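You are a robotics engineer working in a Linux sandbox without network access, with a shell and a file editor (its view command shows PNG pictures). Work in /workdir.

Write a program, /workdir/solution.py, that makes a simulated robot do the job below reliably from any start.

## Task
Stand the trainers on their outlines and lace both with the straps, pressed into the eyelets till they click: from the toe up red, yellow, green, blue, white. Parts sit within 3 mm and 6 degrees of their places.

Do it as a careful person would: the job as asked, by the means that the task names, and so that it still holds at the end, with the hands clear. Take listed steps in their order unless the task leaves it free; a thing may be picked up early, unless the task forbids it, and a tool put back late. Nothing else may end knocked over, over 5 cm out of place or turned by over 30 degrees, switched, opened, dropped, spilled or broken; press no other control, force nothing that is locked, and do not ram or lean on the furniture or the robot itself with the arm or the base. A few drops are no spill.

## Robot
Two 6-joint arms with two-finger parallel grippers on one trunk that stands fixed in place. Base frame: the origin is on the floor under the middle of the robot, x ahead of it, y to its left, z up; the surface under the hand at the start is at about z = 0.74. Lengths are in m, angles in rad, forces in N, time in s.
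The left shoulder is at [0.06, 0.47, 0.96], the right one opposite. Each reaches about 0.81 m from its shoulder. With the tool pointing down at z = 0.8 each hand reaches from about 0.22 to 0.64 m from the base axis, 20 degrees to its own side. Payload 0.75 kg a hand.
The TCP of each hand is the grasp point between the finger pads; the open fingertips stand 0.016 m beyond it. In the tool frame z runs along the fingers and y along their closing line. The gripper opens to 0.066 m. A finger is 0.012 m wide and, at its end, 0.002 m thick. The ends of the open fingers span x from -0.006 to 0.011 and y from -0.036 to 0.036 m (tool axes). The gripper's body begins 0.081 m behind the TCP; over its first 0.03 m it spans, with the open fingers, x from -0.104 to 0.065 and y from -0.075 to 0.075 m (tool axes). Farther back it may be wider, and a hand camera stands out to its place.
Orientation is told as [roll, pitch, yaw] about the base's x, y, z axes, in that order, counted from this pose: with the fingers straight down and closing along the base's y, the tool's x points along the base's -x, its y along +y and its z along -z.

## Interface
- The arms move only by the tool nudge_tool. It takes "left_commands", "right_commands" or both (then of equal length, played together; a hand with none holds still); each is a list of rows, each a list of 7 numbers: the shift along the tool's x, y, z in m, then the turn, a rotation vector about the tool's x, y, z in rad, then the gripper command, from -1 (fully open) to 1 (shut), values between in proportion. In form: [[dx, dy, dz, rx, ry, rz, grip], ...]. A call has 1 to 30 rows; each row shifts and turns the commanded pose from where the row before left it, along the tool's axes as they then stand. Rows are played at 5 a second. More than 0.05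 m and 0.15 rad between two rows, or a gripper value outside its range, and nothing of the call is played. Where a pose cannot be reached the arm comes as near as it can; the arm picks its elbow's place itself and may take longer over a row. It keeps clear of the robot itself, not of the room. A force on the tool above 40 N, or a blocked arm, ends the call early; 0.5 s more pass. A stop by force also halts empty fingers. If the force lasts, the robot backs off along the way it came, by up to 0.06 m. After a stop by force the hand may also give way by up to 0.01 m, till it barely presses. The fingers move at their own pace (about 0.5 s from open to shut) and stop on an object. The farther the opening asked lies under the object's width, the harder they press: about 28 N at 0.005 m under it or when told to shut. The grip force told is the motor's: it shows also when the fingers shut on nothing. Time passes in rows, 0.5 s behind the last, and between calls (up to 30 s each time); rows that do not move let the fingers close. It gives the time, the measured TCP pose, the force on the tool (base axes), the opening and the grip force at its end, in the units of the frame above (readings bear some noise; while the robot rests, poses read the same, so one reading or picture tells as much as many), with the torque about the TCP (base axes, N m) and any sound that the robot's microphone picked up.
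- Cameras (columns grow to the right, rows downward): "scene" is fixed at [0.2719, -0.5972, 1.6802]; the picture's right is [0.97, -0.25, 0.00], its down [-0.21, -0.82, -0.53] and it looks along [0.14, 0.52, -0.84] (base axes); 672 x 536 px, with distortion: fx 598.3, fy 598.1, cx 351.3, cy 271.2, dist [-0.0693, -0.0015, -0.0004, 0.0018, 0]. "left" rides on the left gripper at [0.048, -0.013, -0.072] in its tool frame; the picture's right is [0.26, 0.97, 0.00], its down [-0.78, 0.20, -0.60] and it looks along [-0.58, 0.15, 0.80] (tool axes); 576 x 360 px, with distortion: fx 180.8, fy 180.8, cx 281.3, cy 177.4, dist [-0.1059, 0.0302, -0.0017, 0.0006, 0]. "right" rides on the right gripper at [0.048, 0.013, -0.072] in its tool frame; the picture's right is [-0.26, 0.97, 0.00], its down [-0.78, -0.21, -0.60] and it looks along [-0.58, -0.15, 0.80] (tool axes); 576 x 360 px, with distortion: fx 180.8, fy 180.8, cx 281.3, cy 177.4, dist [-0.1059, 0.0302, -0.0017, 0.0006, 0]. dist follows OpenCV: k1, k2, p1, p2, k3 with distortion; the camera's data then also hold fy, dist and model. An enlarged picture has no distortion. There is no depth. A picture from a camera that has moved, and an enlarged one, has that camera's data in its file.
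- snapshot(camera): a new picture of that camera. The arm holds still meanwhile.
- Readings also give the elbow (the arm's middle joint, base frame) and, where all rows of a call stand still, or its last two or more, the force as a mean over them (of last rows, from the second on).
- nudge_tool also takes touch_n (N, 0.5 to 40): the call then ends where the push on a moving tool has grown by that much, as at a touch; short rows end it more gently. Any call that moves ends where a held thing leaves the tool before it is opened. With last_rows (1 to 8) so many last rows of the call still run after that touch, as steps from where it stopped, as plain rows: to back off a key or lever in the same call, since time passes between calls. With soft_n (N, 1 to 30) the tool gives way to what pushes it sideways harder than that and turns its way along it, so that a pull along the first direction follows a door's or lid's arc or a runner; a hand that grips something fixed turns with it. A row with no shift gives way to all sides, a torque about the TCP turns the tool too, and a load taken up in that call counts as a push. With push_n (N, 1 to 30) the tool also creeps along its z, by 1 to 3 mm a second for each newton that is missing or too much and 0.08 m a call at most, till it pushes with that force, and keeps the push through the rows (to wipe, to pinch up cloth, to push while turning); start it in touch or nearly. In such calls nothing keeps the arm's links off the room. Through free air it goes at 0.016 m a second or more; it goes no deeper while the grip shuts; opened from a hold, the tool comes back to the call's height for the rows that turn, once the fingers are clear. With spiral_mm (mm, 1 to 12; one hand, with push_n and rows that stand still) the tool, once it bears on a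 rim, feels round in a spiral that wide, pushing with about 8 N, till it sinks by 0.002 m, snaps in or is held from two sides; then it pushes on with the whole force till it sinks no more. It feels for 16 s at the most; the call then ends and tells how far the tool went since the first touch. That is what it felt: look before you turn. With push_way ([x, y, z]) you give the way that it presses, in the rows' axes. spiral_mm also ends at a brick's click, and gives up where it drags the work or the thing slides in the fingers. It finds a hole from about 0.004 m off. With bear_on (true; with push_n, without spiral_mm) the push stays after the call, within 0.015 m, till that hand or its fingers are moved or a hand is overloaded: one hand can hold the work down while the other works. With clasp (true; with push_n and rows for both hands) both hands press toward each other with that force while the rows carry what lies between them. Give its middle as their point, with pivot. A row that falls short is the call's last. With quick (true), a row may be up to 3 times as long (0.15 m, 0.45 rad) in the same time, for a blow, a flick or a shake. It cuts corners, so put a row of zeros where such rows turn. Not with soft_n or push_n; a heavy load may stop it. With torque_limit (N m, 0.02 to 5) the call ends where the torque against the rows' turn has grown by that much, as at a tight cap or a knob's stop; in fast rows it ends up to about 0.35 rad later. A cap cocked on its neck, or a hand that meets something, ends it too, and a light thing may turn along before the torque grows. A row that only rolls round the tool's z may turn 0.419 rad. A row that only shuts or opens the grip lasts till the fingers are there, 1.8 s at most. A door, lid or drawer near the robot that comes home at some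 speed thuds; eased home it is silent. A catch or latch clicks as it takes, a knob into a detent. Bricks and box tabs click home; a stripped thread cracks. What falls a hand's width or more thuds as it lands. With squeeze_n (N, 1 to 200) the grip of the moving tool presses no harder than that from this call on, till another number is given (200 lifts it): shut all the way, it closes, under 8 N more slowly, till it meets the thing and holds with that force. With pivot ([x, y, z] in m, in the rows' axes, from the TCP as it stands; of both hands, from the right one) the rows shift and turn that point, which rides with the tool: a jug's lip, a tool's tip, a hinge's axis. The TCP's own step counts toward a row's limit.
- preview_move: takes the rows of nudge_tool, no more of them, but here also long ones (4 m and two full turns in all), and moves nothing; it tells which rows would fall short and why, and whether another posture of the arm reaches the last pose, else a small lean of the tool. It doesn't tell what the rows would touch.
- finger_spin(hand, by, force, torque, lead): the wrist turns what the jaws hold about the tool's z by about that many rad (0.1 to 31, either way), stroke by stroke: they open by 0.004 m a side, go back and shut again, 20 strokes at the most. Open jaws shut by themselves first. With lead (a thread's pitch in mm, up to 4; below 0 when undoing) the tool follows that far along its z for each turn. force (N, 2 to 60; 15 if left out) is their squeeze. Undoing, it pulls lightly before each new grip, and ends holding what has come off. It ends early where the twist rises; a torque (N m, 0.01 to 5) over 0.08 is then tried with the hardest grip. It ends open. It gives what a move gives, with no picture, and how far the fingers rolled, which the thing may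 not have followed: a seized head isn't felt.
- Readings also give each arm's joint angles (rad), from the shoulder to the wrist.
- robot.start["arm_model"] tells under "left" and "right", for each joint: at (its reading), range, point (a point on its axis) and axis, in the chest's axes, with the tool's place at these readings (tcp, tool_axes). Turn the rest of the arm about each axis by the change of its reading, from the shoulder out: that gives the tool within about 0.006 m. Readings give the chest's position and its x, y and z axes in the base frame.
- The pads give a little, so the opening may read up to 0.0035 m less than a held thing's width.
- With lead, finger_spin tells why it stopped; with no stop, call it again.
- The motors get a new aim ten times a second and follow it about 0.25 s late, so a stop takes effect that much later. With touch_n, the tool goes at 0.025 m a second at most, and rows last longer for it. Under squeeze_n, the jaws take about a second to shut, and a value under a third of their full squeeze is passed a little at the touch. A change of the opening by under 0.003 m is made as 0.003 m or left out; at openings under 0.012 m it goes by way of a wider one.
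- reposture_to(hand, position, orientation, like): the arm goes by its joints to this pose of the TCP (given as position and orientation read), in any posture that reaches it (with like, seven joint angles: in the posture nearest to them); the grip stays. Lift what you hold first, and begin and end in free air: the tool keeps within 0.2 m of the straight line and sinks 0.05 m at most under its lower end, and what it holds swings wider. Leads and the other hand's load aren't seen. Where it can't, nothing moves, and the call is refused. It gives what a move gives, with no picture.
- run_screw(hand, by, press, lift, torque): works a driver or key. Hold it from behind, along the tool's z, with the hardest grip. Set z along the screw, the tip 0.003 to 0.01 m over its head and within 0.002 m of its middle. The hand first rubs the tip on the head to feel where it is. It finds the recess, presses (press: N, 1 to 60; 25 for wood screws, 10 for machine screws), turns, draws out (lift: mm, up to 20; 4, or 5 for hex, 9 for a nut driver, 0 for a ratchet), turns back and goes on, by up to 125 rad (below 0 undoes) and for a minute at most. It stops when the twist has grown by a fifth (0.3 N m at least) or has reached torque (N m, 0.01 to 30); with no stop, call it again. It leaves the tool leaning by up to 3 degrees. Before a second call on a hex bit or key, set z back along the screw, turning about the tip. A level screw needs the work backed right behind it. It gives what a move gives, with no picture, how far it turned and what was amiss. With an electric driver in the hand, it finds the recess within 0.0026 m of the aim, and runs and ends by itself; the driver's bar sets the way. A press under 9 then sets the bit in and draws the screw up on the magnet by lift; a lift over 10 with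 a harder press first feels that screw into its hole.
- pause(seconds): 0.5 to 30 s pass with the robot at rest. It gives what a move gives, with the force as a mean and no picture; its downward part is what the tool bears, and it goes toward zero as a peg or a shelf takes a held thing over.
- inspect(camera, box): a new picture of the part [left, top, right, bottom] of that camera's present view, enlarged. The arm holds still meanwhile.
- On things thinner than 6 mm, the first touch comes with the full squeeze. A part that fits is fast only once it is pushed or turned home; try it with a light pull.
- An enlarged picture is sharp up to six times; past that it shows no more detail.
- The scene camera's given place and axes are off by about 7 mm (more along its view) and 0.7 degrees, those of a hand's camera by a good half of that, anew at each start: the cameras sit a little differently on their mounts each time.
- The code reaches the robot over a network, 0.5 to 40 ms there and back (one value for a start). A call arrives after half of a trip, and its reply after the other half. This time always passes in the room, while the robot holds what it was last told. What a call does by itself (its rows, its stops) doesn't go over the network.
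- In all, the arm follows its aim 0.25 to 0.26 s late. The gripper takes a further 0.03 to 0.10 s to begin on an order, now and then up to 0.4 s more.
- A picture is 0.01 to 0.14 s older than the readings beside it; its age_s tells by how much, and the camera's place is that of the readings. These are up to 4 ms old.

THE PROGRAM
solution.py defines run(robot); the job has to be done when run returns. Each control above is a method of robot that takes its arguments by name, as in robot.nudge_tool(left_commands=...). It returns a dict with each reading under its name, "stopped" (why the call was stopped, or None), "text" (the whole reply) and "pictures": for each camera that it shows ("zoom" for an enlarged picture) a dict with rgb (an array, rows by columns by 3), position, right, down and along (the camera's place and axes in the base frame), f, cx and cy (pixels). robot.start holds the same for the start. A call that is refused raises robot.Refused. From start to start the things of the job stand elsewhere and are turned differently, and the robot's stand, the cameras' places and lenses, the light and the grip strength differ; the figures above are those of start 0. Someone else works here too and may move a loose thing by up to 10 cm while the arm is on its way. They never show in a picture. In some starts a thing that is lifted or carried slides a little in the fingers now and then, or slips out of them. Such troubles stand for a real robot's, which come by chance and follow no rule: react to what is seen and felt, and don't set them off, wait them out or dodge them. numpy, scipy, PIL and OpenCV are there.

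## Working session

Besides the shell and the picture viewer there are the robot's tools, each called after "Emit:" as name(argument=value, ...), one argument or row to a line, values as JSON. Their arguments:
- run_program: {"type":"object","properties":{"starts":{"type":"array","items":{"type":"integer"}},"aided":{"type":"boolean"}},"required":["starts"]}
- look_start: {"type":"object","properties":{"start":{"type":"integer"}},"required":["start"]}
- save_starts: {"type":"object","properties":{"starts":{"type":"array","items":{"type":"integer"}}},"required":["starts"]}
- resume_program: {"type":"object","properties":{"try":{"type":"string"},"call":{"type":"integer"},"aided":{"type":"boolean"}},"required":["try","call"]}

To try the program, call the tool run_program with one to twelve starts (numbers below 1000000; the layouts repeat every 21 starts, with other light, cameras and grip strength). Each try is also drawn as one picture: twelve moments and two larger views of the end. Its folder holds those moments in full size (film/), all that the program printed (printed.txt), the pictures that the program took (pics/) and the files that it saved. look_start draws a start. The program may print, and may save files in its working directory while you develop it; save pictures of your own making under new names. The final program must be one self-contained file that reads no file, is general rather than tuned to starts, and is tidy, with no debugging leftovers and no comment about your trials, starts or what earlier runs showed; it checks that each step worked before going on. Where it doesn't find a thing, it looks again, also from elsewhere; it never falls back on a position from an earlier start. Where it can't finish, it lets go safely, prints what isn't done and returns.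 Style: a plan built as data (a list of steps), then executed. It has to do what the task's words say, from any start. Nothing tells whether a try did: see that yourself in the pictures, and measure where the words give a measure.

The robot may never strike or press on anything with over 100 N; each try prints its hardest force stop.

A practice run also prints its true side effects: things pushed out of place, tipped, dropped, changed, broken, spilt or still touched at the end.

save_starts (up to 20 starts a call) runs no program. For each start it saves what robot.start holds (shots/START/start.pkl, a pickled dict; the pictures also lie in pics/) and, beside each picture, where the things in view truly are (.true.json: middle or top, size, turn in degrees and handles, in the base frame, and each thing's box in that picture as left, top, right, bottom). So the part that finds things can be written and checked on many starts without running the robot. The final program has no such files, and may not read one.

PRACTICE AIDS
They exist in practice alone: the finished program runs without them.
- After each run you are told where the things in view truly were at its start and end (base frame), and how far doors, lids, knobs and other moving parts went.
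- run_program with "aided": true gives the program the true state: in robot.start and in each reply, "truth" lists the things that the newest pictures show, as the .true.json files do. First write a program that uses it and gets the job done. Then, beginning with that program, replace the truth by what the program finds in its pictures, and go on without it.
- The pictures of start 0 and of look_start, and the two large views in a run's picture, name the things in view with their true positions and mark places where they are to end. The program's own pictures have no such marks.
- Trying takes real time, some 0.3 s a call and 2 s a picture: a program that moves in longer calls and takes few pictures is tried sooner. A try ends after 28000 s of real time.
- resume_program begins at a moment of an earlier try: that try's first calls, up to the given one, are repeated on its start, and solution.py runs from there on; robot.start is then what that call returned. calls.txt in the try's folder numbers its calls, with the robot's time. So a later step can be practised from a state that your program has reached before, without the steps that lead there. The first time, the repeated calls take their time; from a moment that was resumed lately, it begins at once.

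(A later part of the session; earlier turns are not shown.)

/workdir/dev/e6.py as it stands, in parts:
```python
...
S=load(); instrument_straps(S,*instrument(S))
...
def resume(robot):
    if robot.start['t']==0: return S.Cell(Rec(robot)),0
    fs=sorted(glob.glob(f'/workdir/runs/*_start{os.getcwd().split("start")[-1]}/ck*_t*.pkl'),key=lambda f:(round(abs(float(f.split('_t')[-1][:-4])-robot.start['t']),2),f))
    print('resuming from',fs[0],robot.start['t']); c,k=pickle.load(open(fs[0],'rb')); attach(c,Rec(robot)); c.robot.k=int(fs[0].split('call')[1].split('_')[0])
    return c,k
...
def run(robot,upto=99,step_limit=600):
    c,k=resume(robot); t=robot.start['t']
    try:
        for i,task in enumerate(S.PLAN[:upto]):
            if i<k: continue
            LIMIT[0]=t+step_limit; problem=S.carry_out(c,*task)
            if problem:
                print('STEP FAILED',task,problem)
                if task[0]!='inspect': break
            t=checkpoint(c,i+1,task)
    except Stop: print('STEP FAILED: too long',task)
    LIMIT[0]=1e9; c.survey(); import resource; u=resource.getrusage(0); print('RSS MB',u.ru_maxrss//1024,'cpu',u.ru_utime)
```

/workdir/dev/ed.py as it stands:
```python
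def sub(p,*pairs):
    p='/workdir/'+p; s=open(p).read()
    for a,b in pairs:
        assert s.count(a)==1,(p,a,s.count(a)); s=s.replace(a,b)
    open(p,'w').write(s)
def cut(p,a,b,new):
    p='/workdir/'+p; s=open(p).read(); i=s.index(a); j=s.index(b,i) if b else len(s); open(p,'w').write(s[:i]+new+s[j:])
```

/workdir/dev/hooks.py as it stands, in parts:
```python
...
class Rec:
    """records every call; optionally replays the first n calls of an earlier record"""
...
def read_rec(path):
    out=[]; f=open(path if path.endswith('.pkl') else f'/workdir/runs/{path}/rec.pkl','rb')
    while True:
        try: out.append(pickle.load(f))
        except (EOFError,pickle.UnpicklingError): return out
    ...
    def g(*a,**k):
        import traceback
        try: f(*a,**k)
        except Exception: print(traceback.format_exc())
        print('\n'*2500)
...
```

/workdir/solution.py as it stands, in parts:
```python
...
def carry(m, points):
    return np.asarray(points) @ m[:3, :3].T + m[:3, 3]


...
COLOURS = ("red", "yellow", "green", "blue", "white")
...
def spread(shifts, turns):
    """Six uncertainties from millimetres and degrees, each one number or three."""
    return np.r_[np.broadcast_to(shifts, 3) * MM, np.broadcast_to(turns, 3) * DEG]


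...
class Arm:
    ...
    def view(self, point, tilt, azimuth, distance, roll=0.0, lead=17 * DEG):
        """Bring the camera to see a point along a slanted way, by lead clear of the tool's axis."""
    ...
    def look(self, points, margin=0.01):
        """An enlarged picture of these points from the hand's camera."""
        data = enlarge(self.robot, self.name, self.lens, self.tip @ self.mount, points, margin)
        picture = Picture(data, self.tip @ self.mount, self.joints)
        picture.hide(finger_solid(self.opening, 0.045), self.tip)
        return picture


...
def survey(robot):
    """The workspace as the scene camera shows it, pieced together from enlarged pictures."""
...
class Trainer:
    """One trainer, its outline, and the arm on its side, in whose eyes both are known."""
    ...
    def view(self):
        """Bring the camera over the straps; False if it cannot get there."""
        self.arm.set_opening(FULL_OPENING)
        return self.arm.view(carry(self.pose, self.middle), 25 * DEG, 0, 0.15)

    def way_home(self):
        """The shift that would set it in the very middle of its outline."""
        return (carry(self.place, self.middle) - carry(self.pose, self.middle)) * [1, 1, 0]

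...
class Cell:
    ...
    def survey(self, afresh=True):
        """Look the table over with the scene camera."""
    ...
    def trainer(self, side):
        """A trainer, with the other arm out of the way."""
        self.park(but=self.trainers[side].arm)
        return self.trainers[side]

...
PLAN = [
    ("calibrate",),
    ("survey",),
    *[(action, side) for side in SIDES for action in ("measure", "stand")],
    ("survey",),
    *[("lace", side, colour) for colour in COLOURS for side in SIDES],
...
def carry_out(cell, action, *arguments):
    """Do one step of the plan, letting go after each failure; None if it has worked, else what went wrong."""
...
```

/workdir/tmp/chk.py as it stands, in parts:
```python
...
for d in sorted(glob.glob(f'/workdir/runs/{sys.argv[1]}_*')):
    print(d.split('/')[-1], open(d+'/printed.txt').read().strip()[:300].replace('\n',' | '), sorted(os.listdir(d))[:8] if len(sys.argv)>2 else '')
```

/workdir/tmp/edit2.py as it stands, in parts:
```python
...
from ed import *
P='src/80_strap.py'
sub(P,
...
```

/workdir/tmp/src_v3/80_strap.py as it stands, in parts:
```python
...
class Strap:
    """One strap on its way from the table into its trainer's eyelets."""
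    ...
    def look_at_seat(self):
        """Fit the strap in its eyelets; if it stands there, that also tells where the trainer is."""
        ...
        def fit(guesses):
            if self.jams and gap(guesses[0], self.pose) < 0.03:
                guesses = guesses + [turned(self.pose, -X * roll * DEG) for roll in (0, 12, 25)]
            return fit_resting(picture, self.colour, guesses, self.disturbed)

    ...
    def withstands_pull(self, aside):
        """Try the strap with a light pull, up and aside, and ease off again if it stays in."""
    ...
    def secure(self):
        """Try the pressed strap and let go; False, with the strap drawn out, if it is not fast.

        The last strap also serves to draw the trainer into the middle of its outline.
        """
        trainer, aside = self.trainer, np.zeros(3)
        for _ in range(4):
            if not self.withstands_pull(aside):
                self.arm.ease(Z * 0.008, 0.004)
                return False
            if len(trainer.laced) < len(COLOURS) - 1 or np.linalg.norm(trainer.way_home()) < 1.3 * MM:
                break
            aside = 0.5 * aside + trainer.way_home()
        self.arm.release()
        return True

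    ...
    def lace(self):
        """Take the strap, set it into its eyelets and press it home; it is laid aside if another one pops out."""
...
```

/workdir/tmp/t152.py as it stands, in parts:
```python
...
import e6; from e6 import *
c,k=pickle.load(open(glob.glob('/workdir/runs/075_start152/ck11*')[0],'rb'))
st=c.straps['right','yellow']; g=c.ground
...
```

View /workdir/runs/097_start1029/film.png

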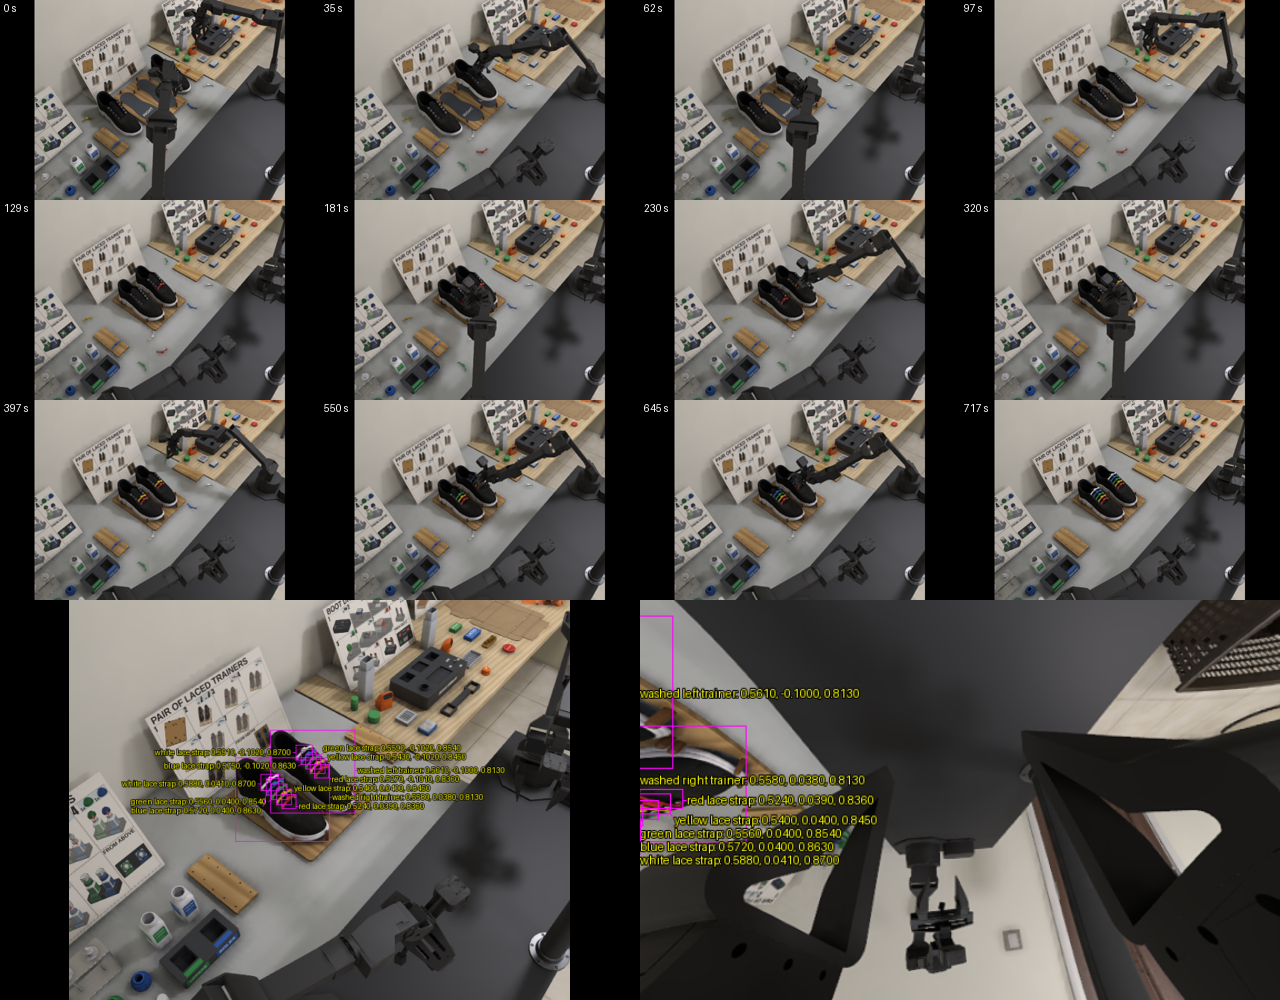

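```bash
cd /workdir; sed -n 110,201p src/70_trainer.py; sed -n 1,26p src/20_shapes.py | cut -c1-125; ls runs/097_start1029 runs/097_start1029/film
```

```text
        self.arm.set_opening(FULL_OPENING)
        return self.arm.view(carry(self.pose, self.middle), 25 * DEG, 0, 0.15)

    def way_home(self):
        """The shift that would set it in the very middle of its outline."""
        return (carry(self.place, self.middle) - carry(self.pose, self.middle)) * [1, 1, 0]

    def take(self):
        """Pinch the nearer eyelet flap over the trainer's middle; False if it had moved."""
        arm = self.arm
        grasps = [frame(downward(tilt * DEG, 0), Y, [0.014, arm.side * 0.0297, 0.096]) for tilt in (30, 20, 10, 40)]
        self.grasp = min(grasps, key=lambda grasp: sum(
            arm.strain(shift(Z * height) @ where @ grasp) for where in (self.pose, self.place) for height in (0, 0.06)))
        arm.set_opening(0.027)
        for back, go in ((0.04, arm.travel), (0.026, arm.move), (0.016, arm.move)):
            go(self.pose @ self.grasp @ shift(-Z * back))
            fit = self.track(self.pose)
            if not fit:
                return False
            self.pose = fit.pose
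            if back < 0.03 and np.hypot(*between(self.pose @ self.grasp, arm.tip)[:2]) < 2 * MM:
                break
        arm.move(self.pose @ self.grasp @ shift(Z * MM), stride=0.004, learn=False)
        arm.work_fingers(0)
        fit = self.track(self.pose)
        if not fit or not 0.0145 < arm.opening < 0.024:
            return False
        self.pose = fit.pose
        off = between(self.pose @ self.grasp, arm.tip)
        return abs(off[0]) < 6 * MM and off[2] > -4 * MM

    def carry_to(self, where, stride=0.012, **options):
        """Move the held trainer to a pose and see how it sits then; False if it has slipped."""
        arm = self.arm
        held = inverse(arm.tip) @ self.pose
        arm.move(where @ inverse(held), stride=stride, **options)
        fit = self.track(arm.tip @ held, spread(5, 5)) if arm.opening > 0.012 else None
        if fit:
            self.pose = fit.pose
        return fit is not None

    def set_down(self):
        """Lift the held trainer over the pegs and lower it between them; False if it slipped."""
        over = 0.052
        level = flat(*self.pose[:2, 3], BOARD + over, yaw_of(self.pose))
        if not (self.carry_to(shift(Z * 0.02) @ self.pose, 0.006) and self.carry_to(level)
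                and self.carry_to(shift(Z * over) @ self.place, 0.02)):
            return False
        for x, y in ((-0.5, 0), (-0.5, 3), (-0.5, -3), (-3.5, 0), (2.5, 0)):
            aim = self.place @ shift([x * MM, y * MM, 0])
            for height in (0.044, 0.038, 0.033, 0.028):
                if not self.carry_to(shift(Z * height) @ aim, 0.004):
                    return False
                off = between(aim, self.pose)
                if np.hypot(*off[:2]) < 1.3 * MM and abs(off[5]) < 0.4 * DEG:
                    break
            if not self.carry_to(shift(-Z * 0.006) @ aim, 0.005, learn=False):
                return False
            if between(self.place, self.pose)[2] < 6 * MM:
                return True
            if not self.carry_to(shift(Z * over) @ self.place, 0.008):
                return False
        return False

    def let_go(self):
        arm = self.arm
        arm.rest()
        arm.work_fingers(0.027)
        arm.ease(-0.035 * arm.tip[:3, 2], 0.012)

    def measure(self):
        """Find the outline and the trainer, and calibrate the arm by both."""
        self.find_outline()
        fit = self.find()
        self.place = learn_offsets(self.arm, self.outline_fits, [fit])
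        self.pose = self.arm.tip @ self.arm.mount @ inverse(fit.picture.pose) @ fit.pose

    def stand(self):
        """Stand the trainer on its outline."""
        for _ in range(4):
            self.arm.set_opening(FULL_OPENING)
            self.find()
            if self.is_home():
                return
            lag = self.arm.lag.copy()
            if self.take():
                self.set_down()
            self.arm.lag = lag
            self.let_go()
        raise Failed(f"the {self.name} is not on its outline")


# ------------------------------------------------------------------ shapes
# Strap axes: x along it, z up (the pins point down), origin midway between
# the undersides of its two heads.  Trainer axes: x from toe to heel, origin
# under its middle.  Tip axes: the tool's, origin midway between the fingertips.

COLOURS = ("red", "yellow", "green", "blue", "white")
PIN_SPAN = dict(zip(COLOURS, np.array([48.55, 53.1, 54.8, 56.5, 59.5]) * MM))
BLOCK_HALF = np.array([7.94, 4.47, 5.39]) * MM
BLOCK = np.array([0, 0, 9.56]) * MM
EYELETS = np.array([
    [[-33.30, -24.46, 80.59], [-33.29, 24.09, 80.59]],
    [[-17.40, -27.20, 89.41], [-17.40, 25.91, 89.41]],
    [[-1.55, -28.22, 98.26], [-1.55, 26.57, 98.26]],
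    [[14.32, -29.06, 107.10], [14.32, 27.43, 107.10]],
    [[30.38, -30.57, 114.70], [30.38, 28.95, 114.70]]]) * MM
EYELET_SLOPES = np.array([30, 30, 30, 30, 20]) * DEG
SEAT_HEIGHT = 2.9 * MM
SEAT_SLIP = np.array([0, -1.0, -0.2]) * MM
LEANING = step(np.r_[0, 1.5 * MM, -2.8 * MM, -27 * DEG, 0, 0])
BOARD = TABLE + 0.0125
RACK = TABLE + 0.014
OUTLINES_APART = 0.136
SIDE_VIEW = (-0.16, -0.05, 0.03), (0.065, 0.092, 0.142)  # places along a trainer, and its heights over the table
END_VIEW = (0.04, 0.049, 0.058), (0.142, 0.07, 0.042)  # the same across it
TIP = shift([0.0025, 0, 0.016])
FULL_OPENING = 0.066
runs/097_start1029:
calls.txt
film
film.png
pics
printed.txt
solution.py

runs/097_start1029/film:
00_0s.png
01_35s.png
02_62s.png
03_97s.png
04_129s.png
05_181s.png
06_230s.png
07_320s.png
08_397s.png
09_550s.png
10_645s.png
11_717s.png
```

```bash
cd /workdir; cat > tmp/bias.py <<'E'
import sys,glob,re,pickle,numpy as np
sys.path.insert(0,'/workdir/dev'); from hooks import read_rec
np.set_printoptions(precision=1,suppress=True,linewidth=200)
allv={'left':[],'right':[]}; ext={'left':[],'right':[]}
for d in sorted(sum((glob.glob(f'/workdir/runs/{r}_*') for r in sys.argv[1].split(',')),[])):
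    try: R=read_rec(d+'/rec.pkl')
    except Exception: continue
    n=int(d.split('start')[-1]); dy=0.05*(n%21==7); tr={'left':[],'right':[]}; t=0
    for name,kw,r in R:
        t=r.get('t',t)
        if name=='inspect' and kw['camera']!='scene':
            for x in r.get('truth',[]):
                m=re.match(r'washed (\w+) trainer',x['name'])
                if m and m[1]!=kw['camera']: tr[m[1]].append((t,*x['centre'],x['yaw']))
    side=None; V={'left':[],'right':[]}
    for l in open(d+'/printed.txt',errors='ignore'):
        m=re.search(r'strap of the (\w+) trainer',l)
        if m: side=m[1]
        if ' measure [' in l and ' shoe ' in l and side and tr[side]:
            v=[float(x) for x in re.findall(r'-?\d+\.\d*',l.split('measure')[1])]; t=float(l.split('s')[0]); T=np.array(tr[side]); k=abs(T[:,0]-t).argmin()
            if abs(T[k,0]-t)<.6 and v[2]>8 and abs(T[k,3]-.813)<.0006:
                true=(T[k,1:3]-[.560,(-.0977 if side=='left' else .038)+dy])*1e3; V[side].append(np.r_[true-v[6:8]]); ext[side].append(true)
    print(d.split('/')[-1],*[f'{s} n{len(V[s])} {np.median(V[s],0)} sd{np.std(V[s],0)}' for s in V if V[s]])
    for s in V:
        if V[s]: allv[s].append(np.median(V[s],0))
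for s in allv: print(s,'true-est',np.mean(allv[s],0),np.std(allv[s],0),'true range',np.min(ext[s],0),np.max(ext[s],0))
E
python3 tmp/bias.py 085,096; grep -a "way_home" runs/075_*/printed.txt | sed 's/runs\/075_start//; s/\/printed.txt//; s/  */ /g' | awk -F: '{a[$1]=a[$1] " " $2} END{for(k in a) print k, a[k]}' | sed 's/way_home//g' | cut -c1-220
```

```text
085_start1020 left n9 [-0.1 -0.2] sd[0.2 0.1] right n5 [-1.3 -1.5] sd[0.2 0.2]
085_start22 left n5 [-0.6 -0.2] sd[0.2 0.1] right n2 [0.  0.7] sd[0.1 0.4]
085_start23 left n6 [ 0.3 -0.3] sd[0.4 0.5] right n10 [-0.5  0.5] sd[0.2 0.2]
085_start24 left n31 [-0.6 -1. ] sd[0.4 0.3]
085_start25 left n2 [-0.7 -1.4] sd[0.4 0.6]
085_start27 left n6 [-0.3 -0.4] sd[0.1 0.4] right n1 [ 0.  -0.6] sd[0. 0.]
085_start28 left n18 [-0.4 -1.2] sd[0.3 0.3] right n6 [-0.5  0.1] sd[0.3 0.1]
085_start30 left n15 [-0.3 -0.7] sd[0.3 0.6] right n10 [-2.8  0.3] sd[0.4 0.3]
085_start31 left n37 [ 1.1 -0.1] sd[0.4 0.3]
085_start58 left n8 [-0.7 -0.6] sd[0.3 0.3] right n5 [-1.2 -0.3] sd[0.2 0.3]
096_start1020 left n2 [ 0.8 -0.4] sd[0.2 0.2]
096_start22 left n5 [-0.9  0.1] sd[0.2 0.4] right n2 [0.2 0.5] sd[0.1 0.3]
096_start23 left n10 [ 0.8 -0.1] sd[0.4 0.1] right n6 [0.  0.6] sd[0.2 0.1]
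096_start24 left n10 [-0.8 -0.7] sd[0.6 0.2] right n13 [-1.2 -0.3] sd[0.3 0.3]
096_start25 left n5 [-1.9 -1.5] sd[0.1 0.1] right n2 [-2.4  0.2] sd[0.3 0.7]
096_start27 left n17 [-1.  -1.1] sd[0.4 0.3] right n10 [-0.5 -0.9] sd[0.2 0.3]
096_start28 left n12 [-1.  -0.8] sd[0.2 0.5] right n7 [-0.3 -0.3] sd[0.2 0.2]
096_start30 left n17 [-0.1 -0. ] sd[0.2 0.3] right n11 [-1.2 -0.6] sd[0.6 0.6]
096_start31 left n12 [ 0.  -0.3] sd[0.3 0.3] right n6 [-0.3 -2. ] sd[0.3 0.4]
096_start58 left n10 [-0.9 -0.1] sd[0.2 0.3] right n5 [-1.3 -0.8] sd[0.1 0.1]
left true-est [-0.4 -0.5] [0.7 0.5] true range [-2.  -2.3] [2.  2.7]
right true-est [-0.8 -0.3] [0.8 0.7] true range [-2. -2.] [2. 1.]
98  1059s  [2.2 3.4] 1059s  [2.2 3.4] 1064s  [1.9 0.8] 1064s  [1.9 0.8] 1068s  [-1.2 0.6] 1068s  [-1.2 0.6] 1073s  [0.1 0.1] 1157s  [ 0.7 -1.2] 1157s  [ 0.7 -1.2] 1162s  [-2.8 1.4] 1162s  [-2.8 1.4] 1166s  [-0.9 0.3]
138  810s  [-0.1 -1.1] 904s  [0.4 4.8] 904s  [0.4 4.8] 909s  [-0.4 6.1] 909s  [-0.4 6.1] 914s  [1.6 4.7] 914s  [1.6 4.7] 920s  [2.1 2.8] 920s  [2.1 2.8]
140  779s  [0.5 1. ] 870s  [ 0. -0.7]
143  867s  [1.1 1.4] 867s  [1.1 1.4] 872s  [1.2 1.1] 872s  [1.2 1.1] 876s  [1.3 1. ] 876s  [1.3 1. ] 881s  [1.4 0.9] 881s  [1.4 0.9] 971s  [ 0.7 -1.3] 971s  [ 0.7 -1.3] 975s  [ 0.6 -0.5]
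148  924s  [-1.3 -1. ] 924s  [-1.3 -1. ] 929s  [1.2 0.8] 929s  [1.2 0.8] 932s  [1.6 1.4] 932s  [1.6 1.4] 936s  [1. 1.1] 936s  [1. 1.1] 1020s  [1. 4.8] 1020s  [1. 4.8] 1026s  [0.7 3.3] 1026s  [0.7 3.3] 1030s  [1.5 2.6] 10
150  811s  [-1.1 -1.5] 811s  [-1.1 -1.5] 816s  [0.1 0.4] 903s  [-0.9 -0.3]
151  800s  [ 2.4 -0.3] 800s  [ 2.4 -0.3] 804s  [ 1.8 -0.4] 804s  [ 1.8 -0.4] 807s  [ 1.6 -0.2] 807s  [ 1.6 -0.2] 810s  [2.3 0.3] 810s  [2.3 0.3] 889s  [-0.9 -0.5]
152  1559s  [ 0.8 -2.2] 1559s  [ 0.8 -2.2] 1564s  [1.3 0.8] 1564s  [1.3 0.8] 1568s  [1.2 0.9] 1568s  [1.2 0.9] 1572s  [ 0.8 -0.6] 1729s  [0.5 0. ]
165  1208s  [ 0.9 -0.6] 1303s  [0.3 1.1]
```

```bash
cd /workdir
python3 - <<'E'
import sys; sys.path.insert(0,'/workdir/dev')
from ed import *
sub('src/80_strap.py',('''        for _ in range(4):
            if not self.withstands_pull(aside):''','''        for _ in range(7):
            if not self.withstands_pull(aside):'''),('np.linalg.norm(trainer.way_home()) < 1.3 * MM','np.linalg.norm(trainer.way_home()) < MM'),('aside = 0.5 * aside + trainer.way_home()','aside = 0.7 * aside + trainer.way_home()'))
E
cat > dev/e29.py <<'E'
"""final centring: white only, the other straps pretended"""
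from e6 import *
MM=S.MM
last={}
put=Rec.put
def put2(s,name,kw,r):
    put(s,name,kw,r)
    if name=='inspect': last['truth']=r.get('truth',[])
Rec.put=put2
def true(c,side):
    n=int(os.getcwd().split('start')[-1]); y0=(-.0977 if side=='left' else .0383)+.05*(n%21==7)
    T=[t for t in last['truth'] if t['name']==f'washed {side} trainer']; W=[t for t in last['truth'] if t['name'].startswith('white') and abs(t['centre'][1]-y0)<.01 and t['centre'][2]>.86]
    return ' '.join(f"{((np.array(t['centre'])-[x,y0+dy,z])*1e3).round(1)} y{t['yaw']} t{t['tilt']}" for L,x,dy,z in((T,.56,0,.813),(W,.59,.0022*(1 if side=='right' else -1),.870)) for t in L[:1])
wp=S.Strap.withstands_pull
def wp2(s,aside):
    r=wp(s,aside); print('CEN',s.trainer.name[0],'pull aside',(aside[:2]*1e3).round(1),'est',(-S.Trainer.way_home(s.trainer)[:2]*1e3).round(1),'seen' if s.eyelets_seen else 'blind','true',true(s.cell,s.trainer.name.split()[0])); return r
S.Strap.withstands_pull=wp2
@guarded
def run(robot):
    c,k=resume(robot); LIMIT[0]=800
    try:
        for task in S.PLAN[:7]: S.carry_out(c,*task)
        for side in S.SIDES:
            t=c.trainer(side); s=c.straps[side,'white']
            for i in range(4):
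                t.laced=list(S.COLOURS[:4]); t.arm.clicks=4+(i>0); s.lace()
                t.view(); f=s.look_at_seat(); e=-t.way_home()
                p=t.arm.look(S.carry(t.pose,t.eyelets.points),0.016); t.laced=['white']; g=t.fit(p,t.pose,S.spread(4,2)); t.laced=list(S.COLOURS)
                print('CEN',side[0],'RELEASED est',(e[:2]*1e3).round(1),f'sup{f.support:.2f} eyelets',((S.carry(g.pose,t.middle)-S.carry(t.place,t.middle))[:2]*1e3).round(1),'true',true(c,side),flush=True)
    except Stop: print('too long')
    LIMIT[0]=1e9; c.survey()
E
printf "import sys; sys.path.insert(0,'/workdir/dev'); import e29\ndef run(robot): e29.run(robot)\n" > solution.py
```

```text
(no output)
```

Emit:
run_program(
  starts=[1029,1034,1031,1027,1032],
  aided=true,
)

```text
start 1029: the program ran to its end; ended at 411 s after 511 calls; force stops 1, the hardest at 40 N; side effects: none; picture: runs/098_start1029/film.png
truly, at the start (base frame, m): washed left trainer middle [0.566, -0.241, 0.801], turned 89.0 degrees; washed right trainer middle [0.59, 0.174, 0.801], turned 87.0 degrees; red lace strap middle [0.525, -0.363, 0.757], turned -90.0 degrees; yellow lace strap middle [0.605, -0.363, 0.757], turned -90.0 degrees; green lace strap middle [0.697, -0.355, 0.744], turned -44.0 degrees; blue lace strap middle [0.339, -0.15, 0.744], turned -175.0 degrees; white lace strap middle [0.356, -0.347, 0.744], turned 43.0 degrees; red lace strap middle [0.286, 0.176, 0.744], turned -124.0 degrees; yellow lace strap middle [0.735, 0.288, 0.744], turned 64.0 degrees; green lace strap middle [0.307, 0.299, 0.744], turned -9.0 degrees; blue lace strap middle [0.485, 0.303, 0.757], turned -90.0 degrees; white lace strap middle [0.386, 0.144, 0.744], turned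 -74.0 degrees; tongue of the washed left trainer middle [0.568, -0.243, 0.828], turned to -0.0 degrees (shut 0.0, open 50.0); tongue of the washed right trainer middle [0.592, 0.175, 0.828], turned to -0.0 degrees (shut 0.0, open 50.0); cartridge cap middle [0.6, -0.457, 0.753], turned -90.0 degrees; pleated air filter middle [0.435, -0.53, 0.75], turned -90.0 degrees
truly, at the end (base frame, m): washed left trainer middle [0.561, -0.098, 0.813], turned 91.0 degrees; washed right trainer middle [0.558, 0.038, 0.813], turned 90.0 degrees; red lace strap middle [0.525, -0.363, 0.757], turned -90.0 degrees; yellow lace strap middle [0.605, -0.363, 0.757], turned -90.0 degrees; green lace strap middle [0.697, -0.355, 0.744], turned -44.0 degrees; blue lace strap middle [0.339, -0.15, 0.744], turned -175.0 degrees; white lace strap middle [0.591, -0.1, 0.87], turned 90.0 degrees; red lace strap middle [0.286, 0.176, 0.744], turned -124.0 degrees; yellow lace strap middle [0.735, 0.288, 0.744], turned 64.0 degrees; green lace strap middle [0.307, 0.299, 0.744], turned -9.0 degrees; blue lace strap middle [0.485, 0.303, 0.757], turned -90.0 degrees; white lace strap middle [0.588, 0.04, 0.87], turned 91.0 degrees
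truly, parts that move: tongue of the washed left trainer turns from 0 (shut) to 50 (open) degrees: -0 at the start, -0 to -0 on the way, -0 at the end; tongue of the washed right trainer turns from 0 (shut) to 50 (open) degrees: -0 at the start, -0 to -0 on the way, -0 at the end

start 1034: the program ran to its end; ended at 480 s after 495 calls; force stops 4, the hardest at 49 N; side effects: tr right tongue is still touched; picture: runs/098_start1034/film.png
truly, at the start (base frame, m): washed left trainer middle [0.592, -0.227, 0.801], turned 90.0 degrees; washed right trainer middle [0.588, 0.183, 0.801], turned 90.0 degrees; red lace strap middle [0.68, -0.34, 0.744], turned -115.0 degrees; yellow lace strap middle [0.605, -0.363, 0.757], turned -90.0 degrees; green lace strap middle [0.385, -0.236, 0.744], turned -45.0 degrees; blue lace strap middle [0.512, -0.359, 0.758], turned -96.0 degrees; white lace strap middle [0.485, -0.363, 0.757], turned -90.0 degrees; red lace strap middle [0.666, 0.317, 0.744], turned -172.0 degrees; yellow lace strap middle [0.388, 0.356, 0.744], turned -154.0 degrees; green lace strap middle [0.623, 0.379, 0.744], turned -180.0 degrees; blue lace strap middle [0.352, 0.25, 0.744], turned 124.0 degrees; white lace strap middle [0.525, 0.303, 0.757], turned -90.0 degrees; tongue of the washed left trainer middle [0.593, -0.229, 0.828], turned to -0.0 degrees (shut 0.0, open 50.0); tongue of the washed right trainer middle [0.59, 0.184, 0.828], turned to -0.0 degrees (shut 0.0, open 50.0); pleated air filter middle [0.435, -0.53, 0.75], turned -90.0 degrees; cartridge cap middle [0.6, -0.457, 0.753], turned -90.0 degrees
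truly, at the end (base frame, m): washed left trainer middle [0.561, -0.098, 0.813], turned 90.0 degrees; washed right trainer middle [0.326, 0.195, 0.807], turned 0.0 degrees; red lace strap middle [0.68, -0.34, 0.744], turned -115.0 degrees; yellow lace strap middle [0.605, -0.363, 0.757], turned -90.0 degrees; green lace strap middle [0.385, -0.236, 0.744], turned -45.0 degrees; blue lace strap middle [0.512, -0.359, 0.758], turned -96.0 degrees; white lace strap middle [0.591, -0.1, 0.87], turned -92.0 degrees; red lace strap middle [0.666, 0.317, 0.744], turned -172.0 degrees; yellow lace strap middle [0.388, 0.356, 0.744], turned -154.0 degrees; green lace strap middle [0.623, 0.379, 0.744], turned -180.0 degrees; blue lace strap middle [0.363, 0.252, 0.745], turned 125.0 degrees; white lace strap middle [0.329, 0.162, 0.863], turned 2.0 degrees; tongue of the washed right trainer middle [0.328, 0.192, 0.834], turned to -0.0 degrees (shut 0.0, open 50.0); tongue of the washed left trainer middle [0.562, -0.1, 0.84], turned to -0.0 degrees (shut 0.0, open 50.0); blue foam bottle middle [0.53, 0.415, 0.793], turned -90.0 degrees; green foam bottle middle [0.53, 0.505, 0.793], turned -90.0 degrees
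truly, parts that move: tongue of the washed left trainer turns from 0 (shut) to 50 (open) degrees: -0 at the start, -0 to -0 on the way, -0 at the end; tongue of the washed right trainer turns from 0 (shut) to 50 (open) degrees: -0 at the start, -0 to -0 on the way, -0 at the end

start 1031: the program ran to its end; ended at 473 s after 547 calls; force stops 2, the hardest at 40 N; side effects: none; picture: runs/098_start1031/film.png
truly, at the start (base frame, m): washed left trainer middle [0.563, -0.229, 0.801], turned 88.0 degrees; washed right trainer middle [0.571, 0.183, 0.801], turned 86.0 degrees; red lace strap middle [0.525, -0.363, 0.757], turned -90.0 degrees; yellow lace strap middle [0.305, -0.323, 0.744], turned 94.0 degrees; green lace strap middle [0.332, -0.224, 0.744], turned 4.0 degrees; blue lace strap middle [0.409, -0.352, 0.744], turned -72.0 degrees; white lace strap middle [0.33, -0.103, 0.744], turned -147.0 degrees; yellow lace strap middle [0.355, 0.176, 0.744], turned 80.0 degrees; green lace strap middle [0.3, 0.144, 0.744], turned 111.0 degrees; blue lace strap middle [0.621, 0.392, 0.744], turned 143.0 degrees; white lace strap middle [0.274, 0.024, 0.744], turned -78.0 degrees; tongue of the washed left trainer middle [0.564, -0.231, 0.828], turned to -0.0 degrees (shut 0.0, open 50.0); tongue of the washed right trainer middle [0.573, 0.184, 0.828], turned to -0.0 degrees (shut 0.0, open 50.0); pleated air filter middle [0.435, -0.53, 0.75], turned -90.0 degrees; filter grille middle [0.518, -0.53, 0.747], turned -90.0 degrees; cartridge cap middle [0.6, -0.457, 0.753], turned -90.0 degrees
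truly, at the end (base frame, m): washed left trainer middle [0.559, -0.097, 0.813], turned 89.0 degrees; washed right trainer middle [0.363, 0.116, 0.81], turned 128.0 degrees; red lace strap middle [0.525, -0.363, 0.757], turned -90.0 degrees; yellow lace strap middle [0.305, -0.323, 0.744], turned 94.0 degrees; green lace strap middle [0.332, -0.224, 0.744], turned 4.0 degrees; blue lace strap middle [0.409, -0.352, 0.744], turned -72.0 degrees; white lace strap middle [0.589, -0.1, 0.87], turned 88.0 degrees; red lace strap middle [0.675, 0.315, 0.744], turned -158.0 degrees; yellow lace strap middle [0.356, 0.18, 0.744], turned 70.0 degrees; green lace strap middle [0.295, 0.16, 0.744], turned 102.0 degrees; blue lace strap middle [0.621, 0.392, 0.744], turned 143.0 degrees; white lace strap middle [0.379, 0.145, 0.865], turned 128.0 degrees; tongue of the washed right trainer middle [0.361, 0.122, 0.835], turned to -0.0 degrees (shut 0.0, open 50.0); blue foam bottle middle [0.53, 0.415, 0.793], turned -90.0 degrees; green foam bottle middle [0.53, 0.505, 0.793], turned -90.0 degrees; pump head middle [0.4, 0.598, 0.751], turned -90.0 degrees
truly, parts that move: tongue of the washed left trainer turns from 0 (shut) to 50 (open) degrees: -0 at the start, -0 to -0 on the way, -0 at the end; tongue of the washed right trainer turns from 0 (shut) to 50 (open) degrees: -0 at the start, -0 to -0 on the way, -0 at the end

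start 1027: the program ran to its end; ended at 566 s after 633 calls; force stops 2, the hardest at 40 N; side effects: none; picture: runs/098_start1027/film.png
truly, at the start (base frame, m): washed left trainer middle [0.577, -0.237, 0.801], turned 90.0 degrees; washed right trainer middle [0.564, 0.175, 0.801], turned 89.0 degrees; red lace strap middle [0.757, -0.349, 0.744], turned -101.0 degrees; yellow lace strap middle [0.678, -0.364, 0.744], turned 156.0 degrees; green lace strap middle [0.377, -0.278, 0.744], turned -83.0 degrees; blue lace strap middle [0.281, -0.353, 0.744], turned 84.0 degrees; white lace strap middle [0.262, -0.231, 0.744], turned 78.0 degrees; red lace strap middle [0.652, 0.376, 0.744], turned 99.0 degrees; yellow lace strap middle [0.353, 0.249, 0.744], turned -51.0 degrees; green lace strap middle [0.605, 0.303, 0.757], turned -90.0 degrees; blue lace strap middle [0.333, 0.348, 0.744], turned -79.0 degrees; white lace strap middle [0.562, 0.367, 0.744], turned 165.0 degrees; tongue of the washed right trainer middle [0.566, 0.176, 0.828], turned to -0.0 degrees (shut 0.0, open 50.0); tongue of the washed left trainer middle [0.579, -0.239, 0.828], turned to -0.0 degrees (shut 0.0, open 50.0); pleated air filter middle [0.435, -0.53, 0.75], turned -90.0 degrees; cartridge cap middle [0.6, -0.457, 0.753], turned -90.0 degrees
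truly, at the end (base frame, m): washed left trainer middle [0.56, -0.098, 0.813], turned 90.0 degrees; washed right trainer middle [0.351, 0.129, 0.801], turned 123.0 degrees; red lace strap middle [0.757, -0.349, 0.744], turned -101.0 degrees; yellow lace strap middle [0.678, -0.364, 0.744], turned 156.0 degrees; green lace strap middle [0.377, -0.278, 0.744], turned -83.0 degrees; blue lace strap middle [0.281, -0.353, 0.744], turned 84.0 degrees; white lace strap middle [0.59, -0.1, 0.87], turned 89.0 degrees; red lace strap middle [0.652, 0.376, 0.744], turned 99.0 degrees; yellow lace strap middle [0.353, 0.249, 0.744], turned -51.0 degrees; green lace strap middle [0.605, 0.303, 0.757], turned -90.0 degrees; blue lace strap middle [0.333, 0.348, 0.744], turned -79.0 degrees; white lace strap middle [0.375, 0.147, 0.858], turned 124.0 degrees; tongue of the washed right trainer middle [0.352, 0.131, 0.828], turned to -0.0 degrees (shut 0.0, open 50.0); blue foam bottle middle [0.53, 0.415, 0.793], turned -90.0 degrees; green foam bottle middle [0.53, 0.505, 0.793], turned -90.0 degrees; pump head middle [0.4, 0.598, 0.751], turned -90.0 degrees
truly, parts that move: tongue of the washed right trainer turns from 0 (shut) to 50 (open) degrees: -0 at the start, -0 to -0 on the way, -0 at the end; tongue of the washed left trainer turns from 0 (shut) to 50 (open) degrees: -0 at the start, -0 to -0 on the way, -0 at the end

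start 1032: the program ran to its end; ended at 485 s after 547 calls; force stops 1, the hardest at 40 N; side effects: none; picture: runs/098_start1032/film.png
truly, at the start (base frame, m): washed left trainer middle [0.524, -0.239, 0.801], turned 90.0 degrees; washed right trainer middle [0.557, 0.175, 0.801], turned 89.0 degrees; red lace strap middle [0.525, -0.363, 0.757], turned -90.0 degrees; yellow lace strap middle [0.605, -0.363, 0.757], turned -90.0 degrees; green lace strap middle [0.445, -0.363, 0.757], turned -90.0 degrees; blue lace strap middle [0.754, -0.291, 0.744], turned -87.0 degrees; white lace strap middle [0.354, -0.347, 0.744], turned 105.0 degrees; red lace strap middle [0.669, 0.289, 0.744], turned 88.0 degrees; yellow lace strap middle [0.394, 0.285, 0.744], turned 110.0 degrees; green lace strap middle [0.605, 0.303, 0.757], turned -90.0 degrees; blue lace strap middle [0.323, 0.226, 0.744], turned -124.0 degrees; white lace strap middle [0.632, 0.399, 0.744], turned 156.0 degrees; tongue of the washed left trainer middle [0.525, -0.241, 0.828], turned to -0.0 degrees (shut 0.0, open 50.0); pleated air filter middle [0.435, -0.53, 0.75], turned -90.0 degrees; filter grille middle [0.518, -0.53, 0.747], turned -90.0 degrees; cartridge cap middle [0.6, -0.457, 0.753], turned -90.0 degrees
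truly, at the end (base frame, m): washed left trainer middle [0.56, -0.097, 0.813], turned 89.0 degrees; washed right trainer middle [0.559, 0.039, 0.813], turned 89.0 degrees; red lace strap middle [0.525, -0.363, 0.757], turned -90.0 degrees; yellow lace strap middle [0.605, -0.363, 0.757], turned -90.0 degrees; green lace strap middle [0.445, -0.363, 0.757], turned -90.0 degrees; blue lace strap middle [0.754, -0.291, 0.744], turned -87.0 degrees; white lace strap middle [0.59, -0.1, 0.87], turned 88.0 degrees; red lace strap middle [0.669, 0.289, 0.744], turned 88.0 degrees; yellow lace strap middle [0.394, 0.285, 0.744], turned 110.0 degrees; green lace strap middle [0.605, 0.303, 0.757], turned -90.0 degrees; blue lace strap middle [0.323, 0.226, 0.744], turned -124.0 degrees; white lace strap middle [0.589, 0.04, 0.87], turned 88.0 degrees
truly, parts that move: tongue of the washed left trainer turns from 0 (shut) to 50 (open) degrees: -0 at the start, -0 to -0 on the way, -0 at the end; tongue of the washed right trainer turns from 0 (shut) to 50 (open) degrees: -0 at the start, -0 to -0 on the way, -0 at the end
```

```bash
cd /workdir; for d in runs/098_*; do echo $d; grep -a "CEN\|Error\|too long" $d/printed.txt | sed 's/  */ /g; s/\[ /[/g; s/ \]/]/g; s/CEN //; s/pull aside //' | grep -a "RELEASED\|Error\|too" -B1 | grep -av "^--" | cut -c1-120; done
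```

```text
runs/098_start1027
l [0.3 2.] est [0.5 1.7] seen true [0. 0.7 0.] y90.0 t0 [0. 0.9 1.] y89.0 t0
l RELEASED est [0.8 1.5] sup0.93 eyelets [1.1 1.1] true [1. 0.7 0.] y90.0 t0 [1. 0.9 0.] y89.0 t0
l [-1. -2.6] est [-0.4 -0.8] blind true [0. -1.3 0.] y90.0 t0 [0. -1.1 0.] y89.0 t0
l RELEASED est [0.4 -1.4] sup0.94 eyelets [0.5 -1.2] true [0. -1.3 0.] y90.0 t0 [0. -1.1 0.] y89.0 t0
l [4.7 2.] est [-0.2 -0.2] blind true [0. -1.3 0.] y91.0 t0 [0. -1.1 0.] y90.0 t0
l RELEASED est [1. -1.] sup0.96 eyelets [1.1 -1.5] true [0. -1.3 0.] y91.0 t0 [0. -1.1 0.] y90.0 t0
l [5.4 5.7] est [-0.2 -0.7] blind true [0. -0.3 1.] y89.0 t1 [0. -1.1 1.] y89.0 t1
l RELEASED est [-0. -0.5] sup0.93 eyelets [-0.1 -0.3] true [0. -0.3 0.] y90.0 t0 [0. -0.1 0.] y89.0 t0
r [1.1 -2.4] est [0.4 0.7] seen true [0. -0.3 0.] y90.0 t0 [0. 0.5 0.] y91.0 t0
r RELEASED est [0.5 0.6] sup0.82 eyelets [-0.1 0.6] true [0. -0.3 0.] y90.0 t0 [0. 0.5 0.] y91.0 t0
runs/098_start1029
l [0.1 4.4] est [1. 0.5] seen true [1. -0.3 1.] y90.0 t1 [1. 0.9 1.] y89.0 t1
l RELEASED est [0.6 -0.7] sup0.96 eyelets [0.6 -0.6] true [1. -0.3 0.] y90.0 t0 [1. -1.1 0.] y89.0 t0
l [5.7 0.4] est [-1.2 0.4] seen true [-1. 0.7 1.] y89.0 t1 [-2. -0.1 1.] y88.0 t1
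l RELEASED est [-2.4 2.] sup0.94 eyelets [-2.3 1.4] true [-2. 1.7 0.] y90.0 t0 [-2. 0.9 0.] y89.0 t0
l [4.3 0.4] est [-0.7 -0.] blind true [0. -0.3 0.] y90.0 t0 [0. -1.1 0.] y89.0 t0
l RELEASED est [0.4 0.1] sup0.94 eyelets [0.4 -0.5] true [1. -0.3 0.] y90.0 t0 [1. -0.1 0.] y89.0 t0
l [-0.4 -0.6] est [0.1 0.7] blind true [1. -0.3 0.] y90.0 t0 [1. -0.1 0.] y90.0 t0
l RELEASED est [0.3 0.5] sup0.94 eyelets [0.4 -0.3] true [1. -0.3 0.] y91.0 t0 [1. -0.1 0.] y90.0 t0
r [-2.7 3.] est [-0.4 -0.2] seen true [-1. -0.3 0.] y90.0 t0 [-1. -0.5 0.] y90.0 t0
r RELEASED est [-1.1 -0.5] sup0.92 eyelets [-1.3 -0.7] true [-2. -0.3 0.] y90.0 t0 [-2. -0.5 0.] y91.0 t0
r [0. 0.] est [-0.6 -0.3] seen true [-2. -0.3 0.] y90.0 t0 [-2. -0.5 0.] y90.0 t0
r RELEASED est [-1.2 -0.9] sup0.93 eyelets [-1.4 -0.5] true [-2. -0.3 0.] y90.0 t0 [-2. -0.5 0.] y90.0 t0
r [1.5 -1.3] est [0.5 1.] blind true [0. -0.3 7.] y91.0 t1 [-1. 1.5 7.] y91.0 t1
r RELEASED est [1. -1.6] sup0.93 eyelets [1.2 -1.4] true [1. -1.3 0.] y91.0 t0 [1. -0.5 0.] y91.0 t0
r [0.8 -2.9] est [-0.8 -0.2] seen true [-2. -0.3 0.] y91.0 t0 [-2. -0.5 0.] y91.0 t0
r RELEASED est [-1.9 -0.6] sup0.92 eyelets [-1.8 -0.5] true [-2. -0.3 0.] y90.0 t0 [-2. -0.5 0.] y91.0 t0
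runs/098_start1031
l [2. 4.2] est [0.7 -0.5] seen true [0. -0.3 0.] y90.0 t0 [-1. -0.1 0.] y89.0 t0
l RELEASED est [-0.2 -0.] sup0.92 eyelets [0.5 -0.2] true [0. -0.3 0.] y90.0 t0 [-1. -0.1 0.] y89.0 t0
l [-0.3 1.] est [0.5 -0.5] seen true [0. 0.7 2.] y90.0 t1 [-1. -1.1 2.] y90.0 t1
l RELEASED est [1. 1.4] sup0.95 eyelets [1. 1.] true [0. 0.7 0.] y90.0 t0 [0. 0.9 0.] y90.0 t0
l [0. 0.] est [-0.1 -0.1] seen true [-2. -0.3 0.] y90.0 t0 [-2. -0.1 0.] y90.0 t0
l RELEASED est [-0.8 0.1] sup0.94 eyelets [-0.7 -0.] true [-2. -0.3 0.] y90.0 t0 [-2. -0.1 0.] y90.0 t0
l [1.7 1.3] est [0.1 -0.] seen true [-1. 0.7 0.] y89.0 t0 [-1. -0.1 0.] y88.0 t0
l RELEASED est [-0.2 0.5] sup0.95 eyelets [-0.1 0.6] true [-1. 0.7 0.] y89.0 t0 [-1. -0.1 0.] y88.0 t0
runs/098_start1032
l [-0.9 -2.2] est [-0.8 -0.1] seen true [-1. -0.3 0.] y90.0 t0 [-1. -0.1 0.] y89.0 t0
l RELEASED est [-1.1 0.1] sup0.97 eyelets [-0.1 -0.4] true [-1. -0.3 0.] y90.0 t0 [-1. -0.1 0.] y89.0 t0
l [2. -1.2] est [0.5 -0.2] blind true [1. -0.3 0.] y90.0 t0 [1. -0.1 0.] y89.0 t0
l RELEASED est [1. -0.2] sup0.97 eyelets [2. -0.9] true [2. -0.3 0.] y90.0 t0 [2. -0.1 0.] y89.0 t0
l [-1.7 -0.5] est [0.1 -0.3] blind true [0. -0.3 0.] y89.0 t0 [0. -0.1 0.] y88.0 t0
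l RELEASED est [0.5 -0.4] sup0.96 eyelets [1.7 -0.4] true [1. -0.3 0.] y89.0 t0 [1. -0.1 0.] y88.0 t0
l [0. 0.] est [-0.5 -0.1] blind true [0. 0.7 0.] y89.0 t0 [0. -0.1 0.] y88.0 t0
l RELEASED est [-0.6 -0.1] sup0.97 eyelets [0.4 0.1] true [0. 0.7 0.] y89.0 t0 [0. -0.1 0.] y88.0 t0
r [-1.9 -2.7] est [0.9 0.3] seen true [-1. -1.3 0.] y91.0 t0 [-1. -0.5 0.] y90.0 t0
r RELEASED est [-0.4 -0.7] sup0.93 eyelets [-0.6 -0.8] true [-1. -1.3 0.] y91.0 t0 [-1. -0.5 0.] y90.0 t0
r [1.8 -2.8] est [-0. 0.3] seen true [-2. -1.3 0.] y91.0 t0 [-2. -0.5 0.] y90.0 t0
r RELEASED est [-0.9 -0.7] sup0.92 eyelets [-1.3 -0.6] true [-2. -1.3 0.] y91.0 t0 [-2. -0.5 0.] y90.0 t0
r [-1.1 0.3] est [-0.6 0.7] seen true [-2. -0.3 0.] y91.0 t0 [-2. -0.5 0.] y91.0 t0
r RELEASED est [-1. 0.] sup0.87 eyelets [-1.6 0.1] true [-2. -0.3 0.] y91.0 t0 [-2. -0.5 0.] y91.0 t0
r [-3.2 -0.8] est [-0.5 0.4] blind true [-1. -0.3 0.] y89.0 t0 [-1. -1.5 1.] y88.0 t0
r RELEASED est [0.7 0.9] sup0.90 eyelets [0.1 1.] true [-1. 0.7 0.] y89.0 t0 [-1. -0.5 0.] y88.0 t0
runs/098_start1034
l [0. 0.] est [-0.1 0.2] seen true [-1. -0.3 0.] y89.0 t0 [-1. -1.1 0.] y-92.0 t0
l RELEASED est [-0.5 -0.2] sup0.92 eyelets [-0.1 -0.4] true [-1. -0.3 0.] y89.0 t0 [-1. -1.1 0.] y-92.0 t0
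l [0. 0.] est [-0.1 -0.3] blind true [0. -1.3 0.] y90.0 t0 [0. -1.1 0.] y-92.0 t0
l RELEASED est [0.5 -0.2] sup0.94 eyelets [0.8 -0.5] true [0. -1.3 0.] y90.0 t0 [0. -1.1 0.] y-92.0 t0
l [0.4 2.4] est [-0.5 -0.2] blind true [0. -0.3 1.] y90.0 t1 [0. -1.1 1.] y-92.0 t1
l RELEASED est [0.2 0.2] sup0.94 eyelets [0.6 0.] true [0. -0.3 0.] y90.0 t0 [0. -0.1 0.] y-92.0 t0
l [3.7 3.2] est [0.4 -0.4] blind true [1. -0.3 1.] y90.0 t0 [1. -1.1 1.] y-92.0 t0
l RELEASED est [1.6 0.6] sup0.92 eyelets [1.9 0.3] true [1. -0.3 0.] y90.0 t0 [1. -0.1 0.] y-92.0 t0
```

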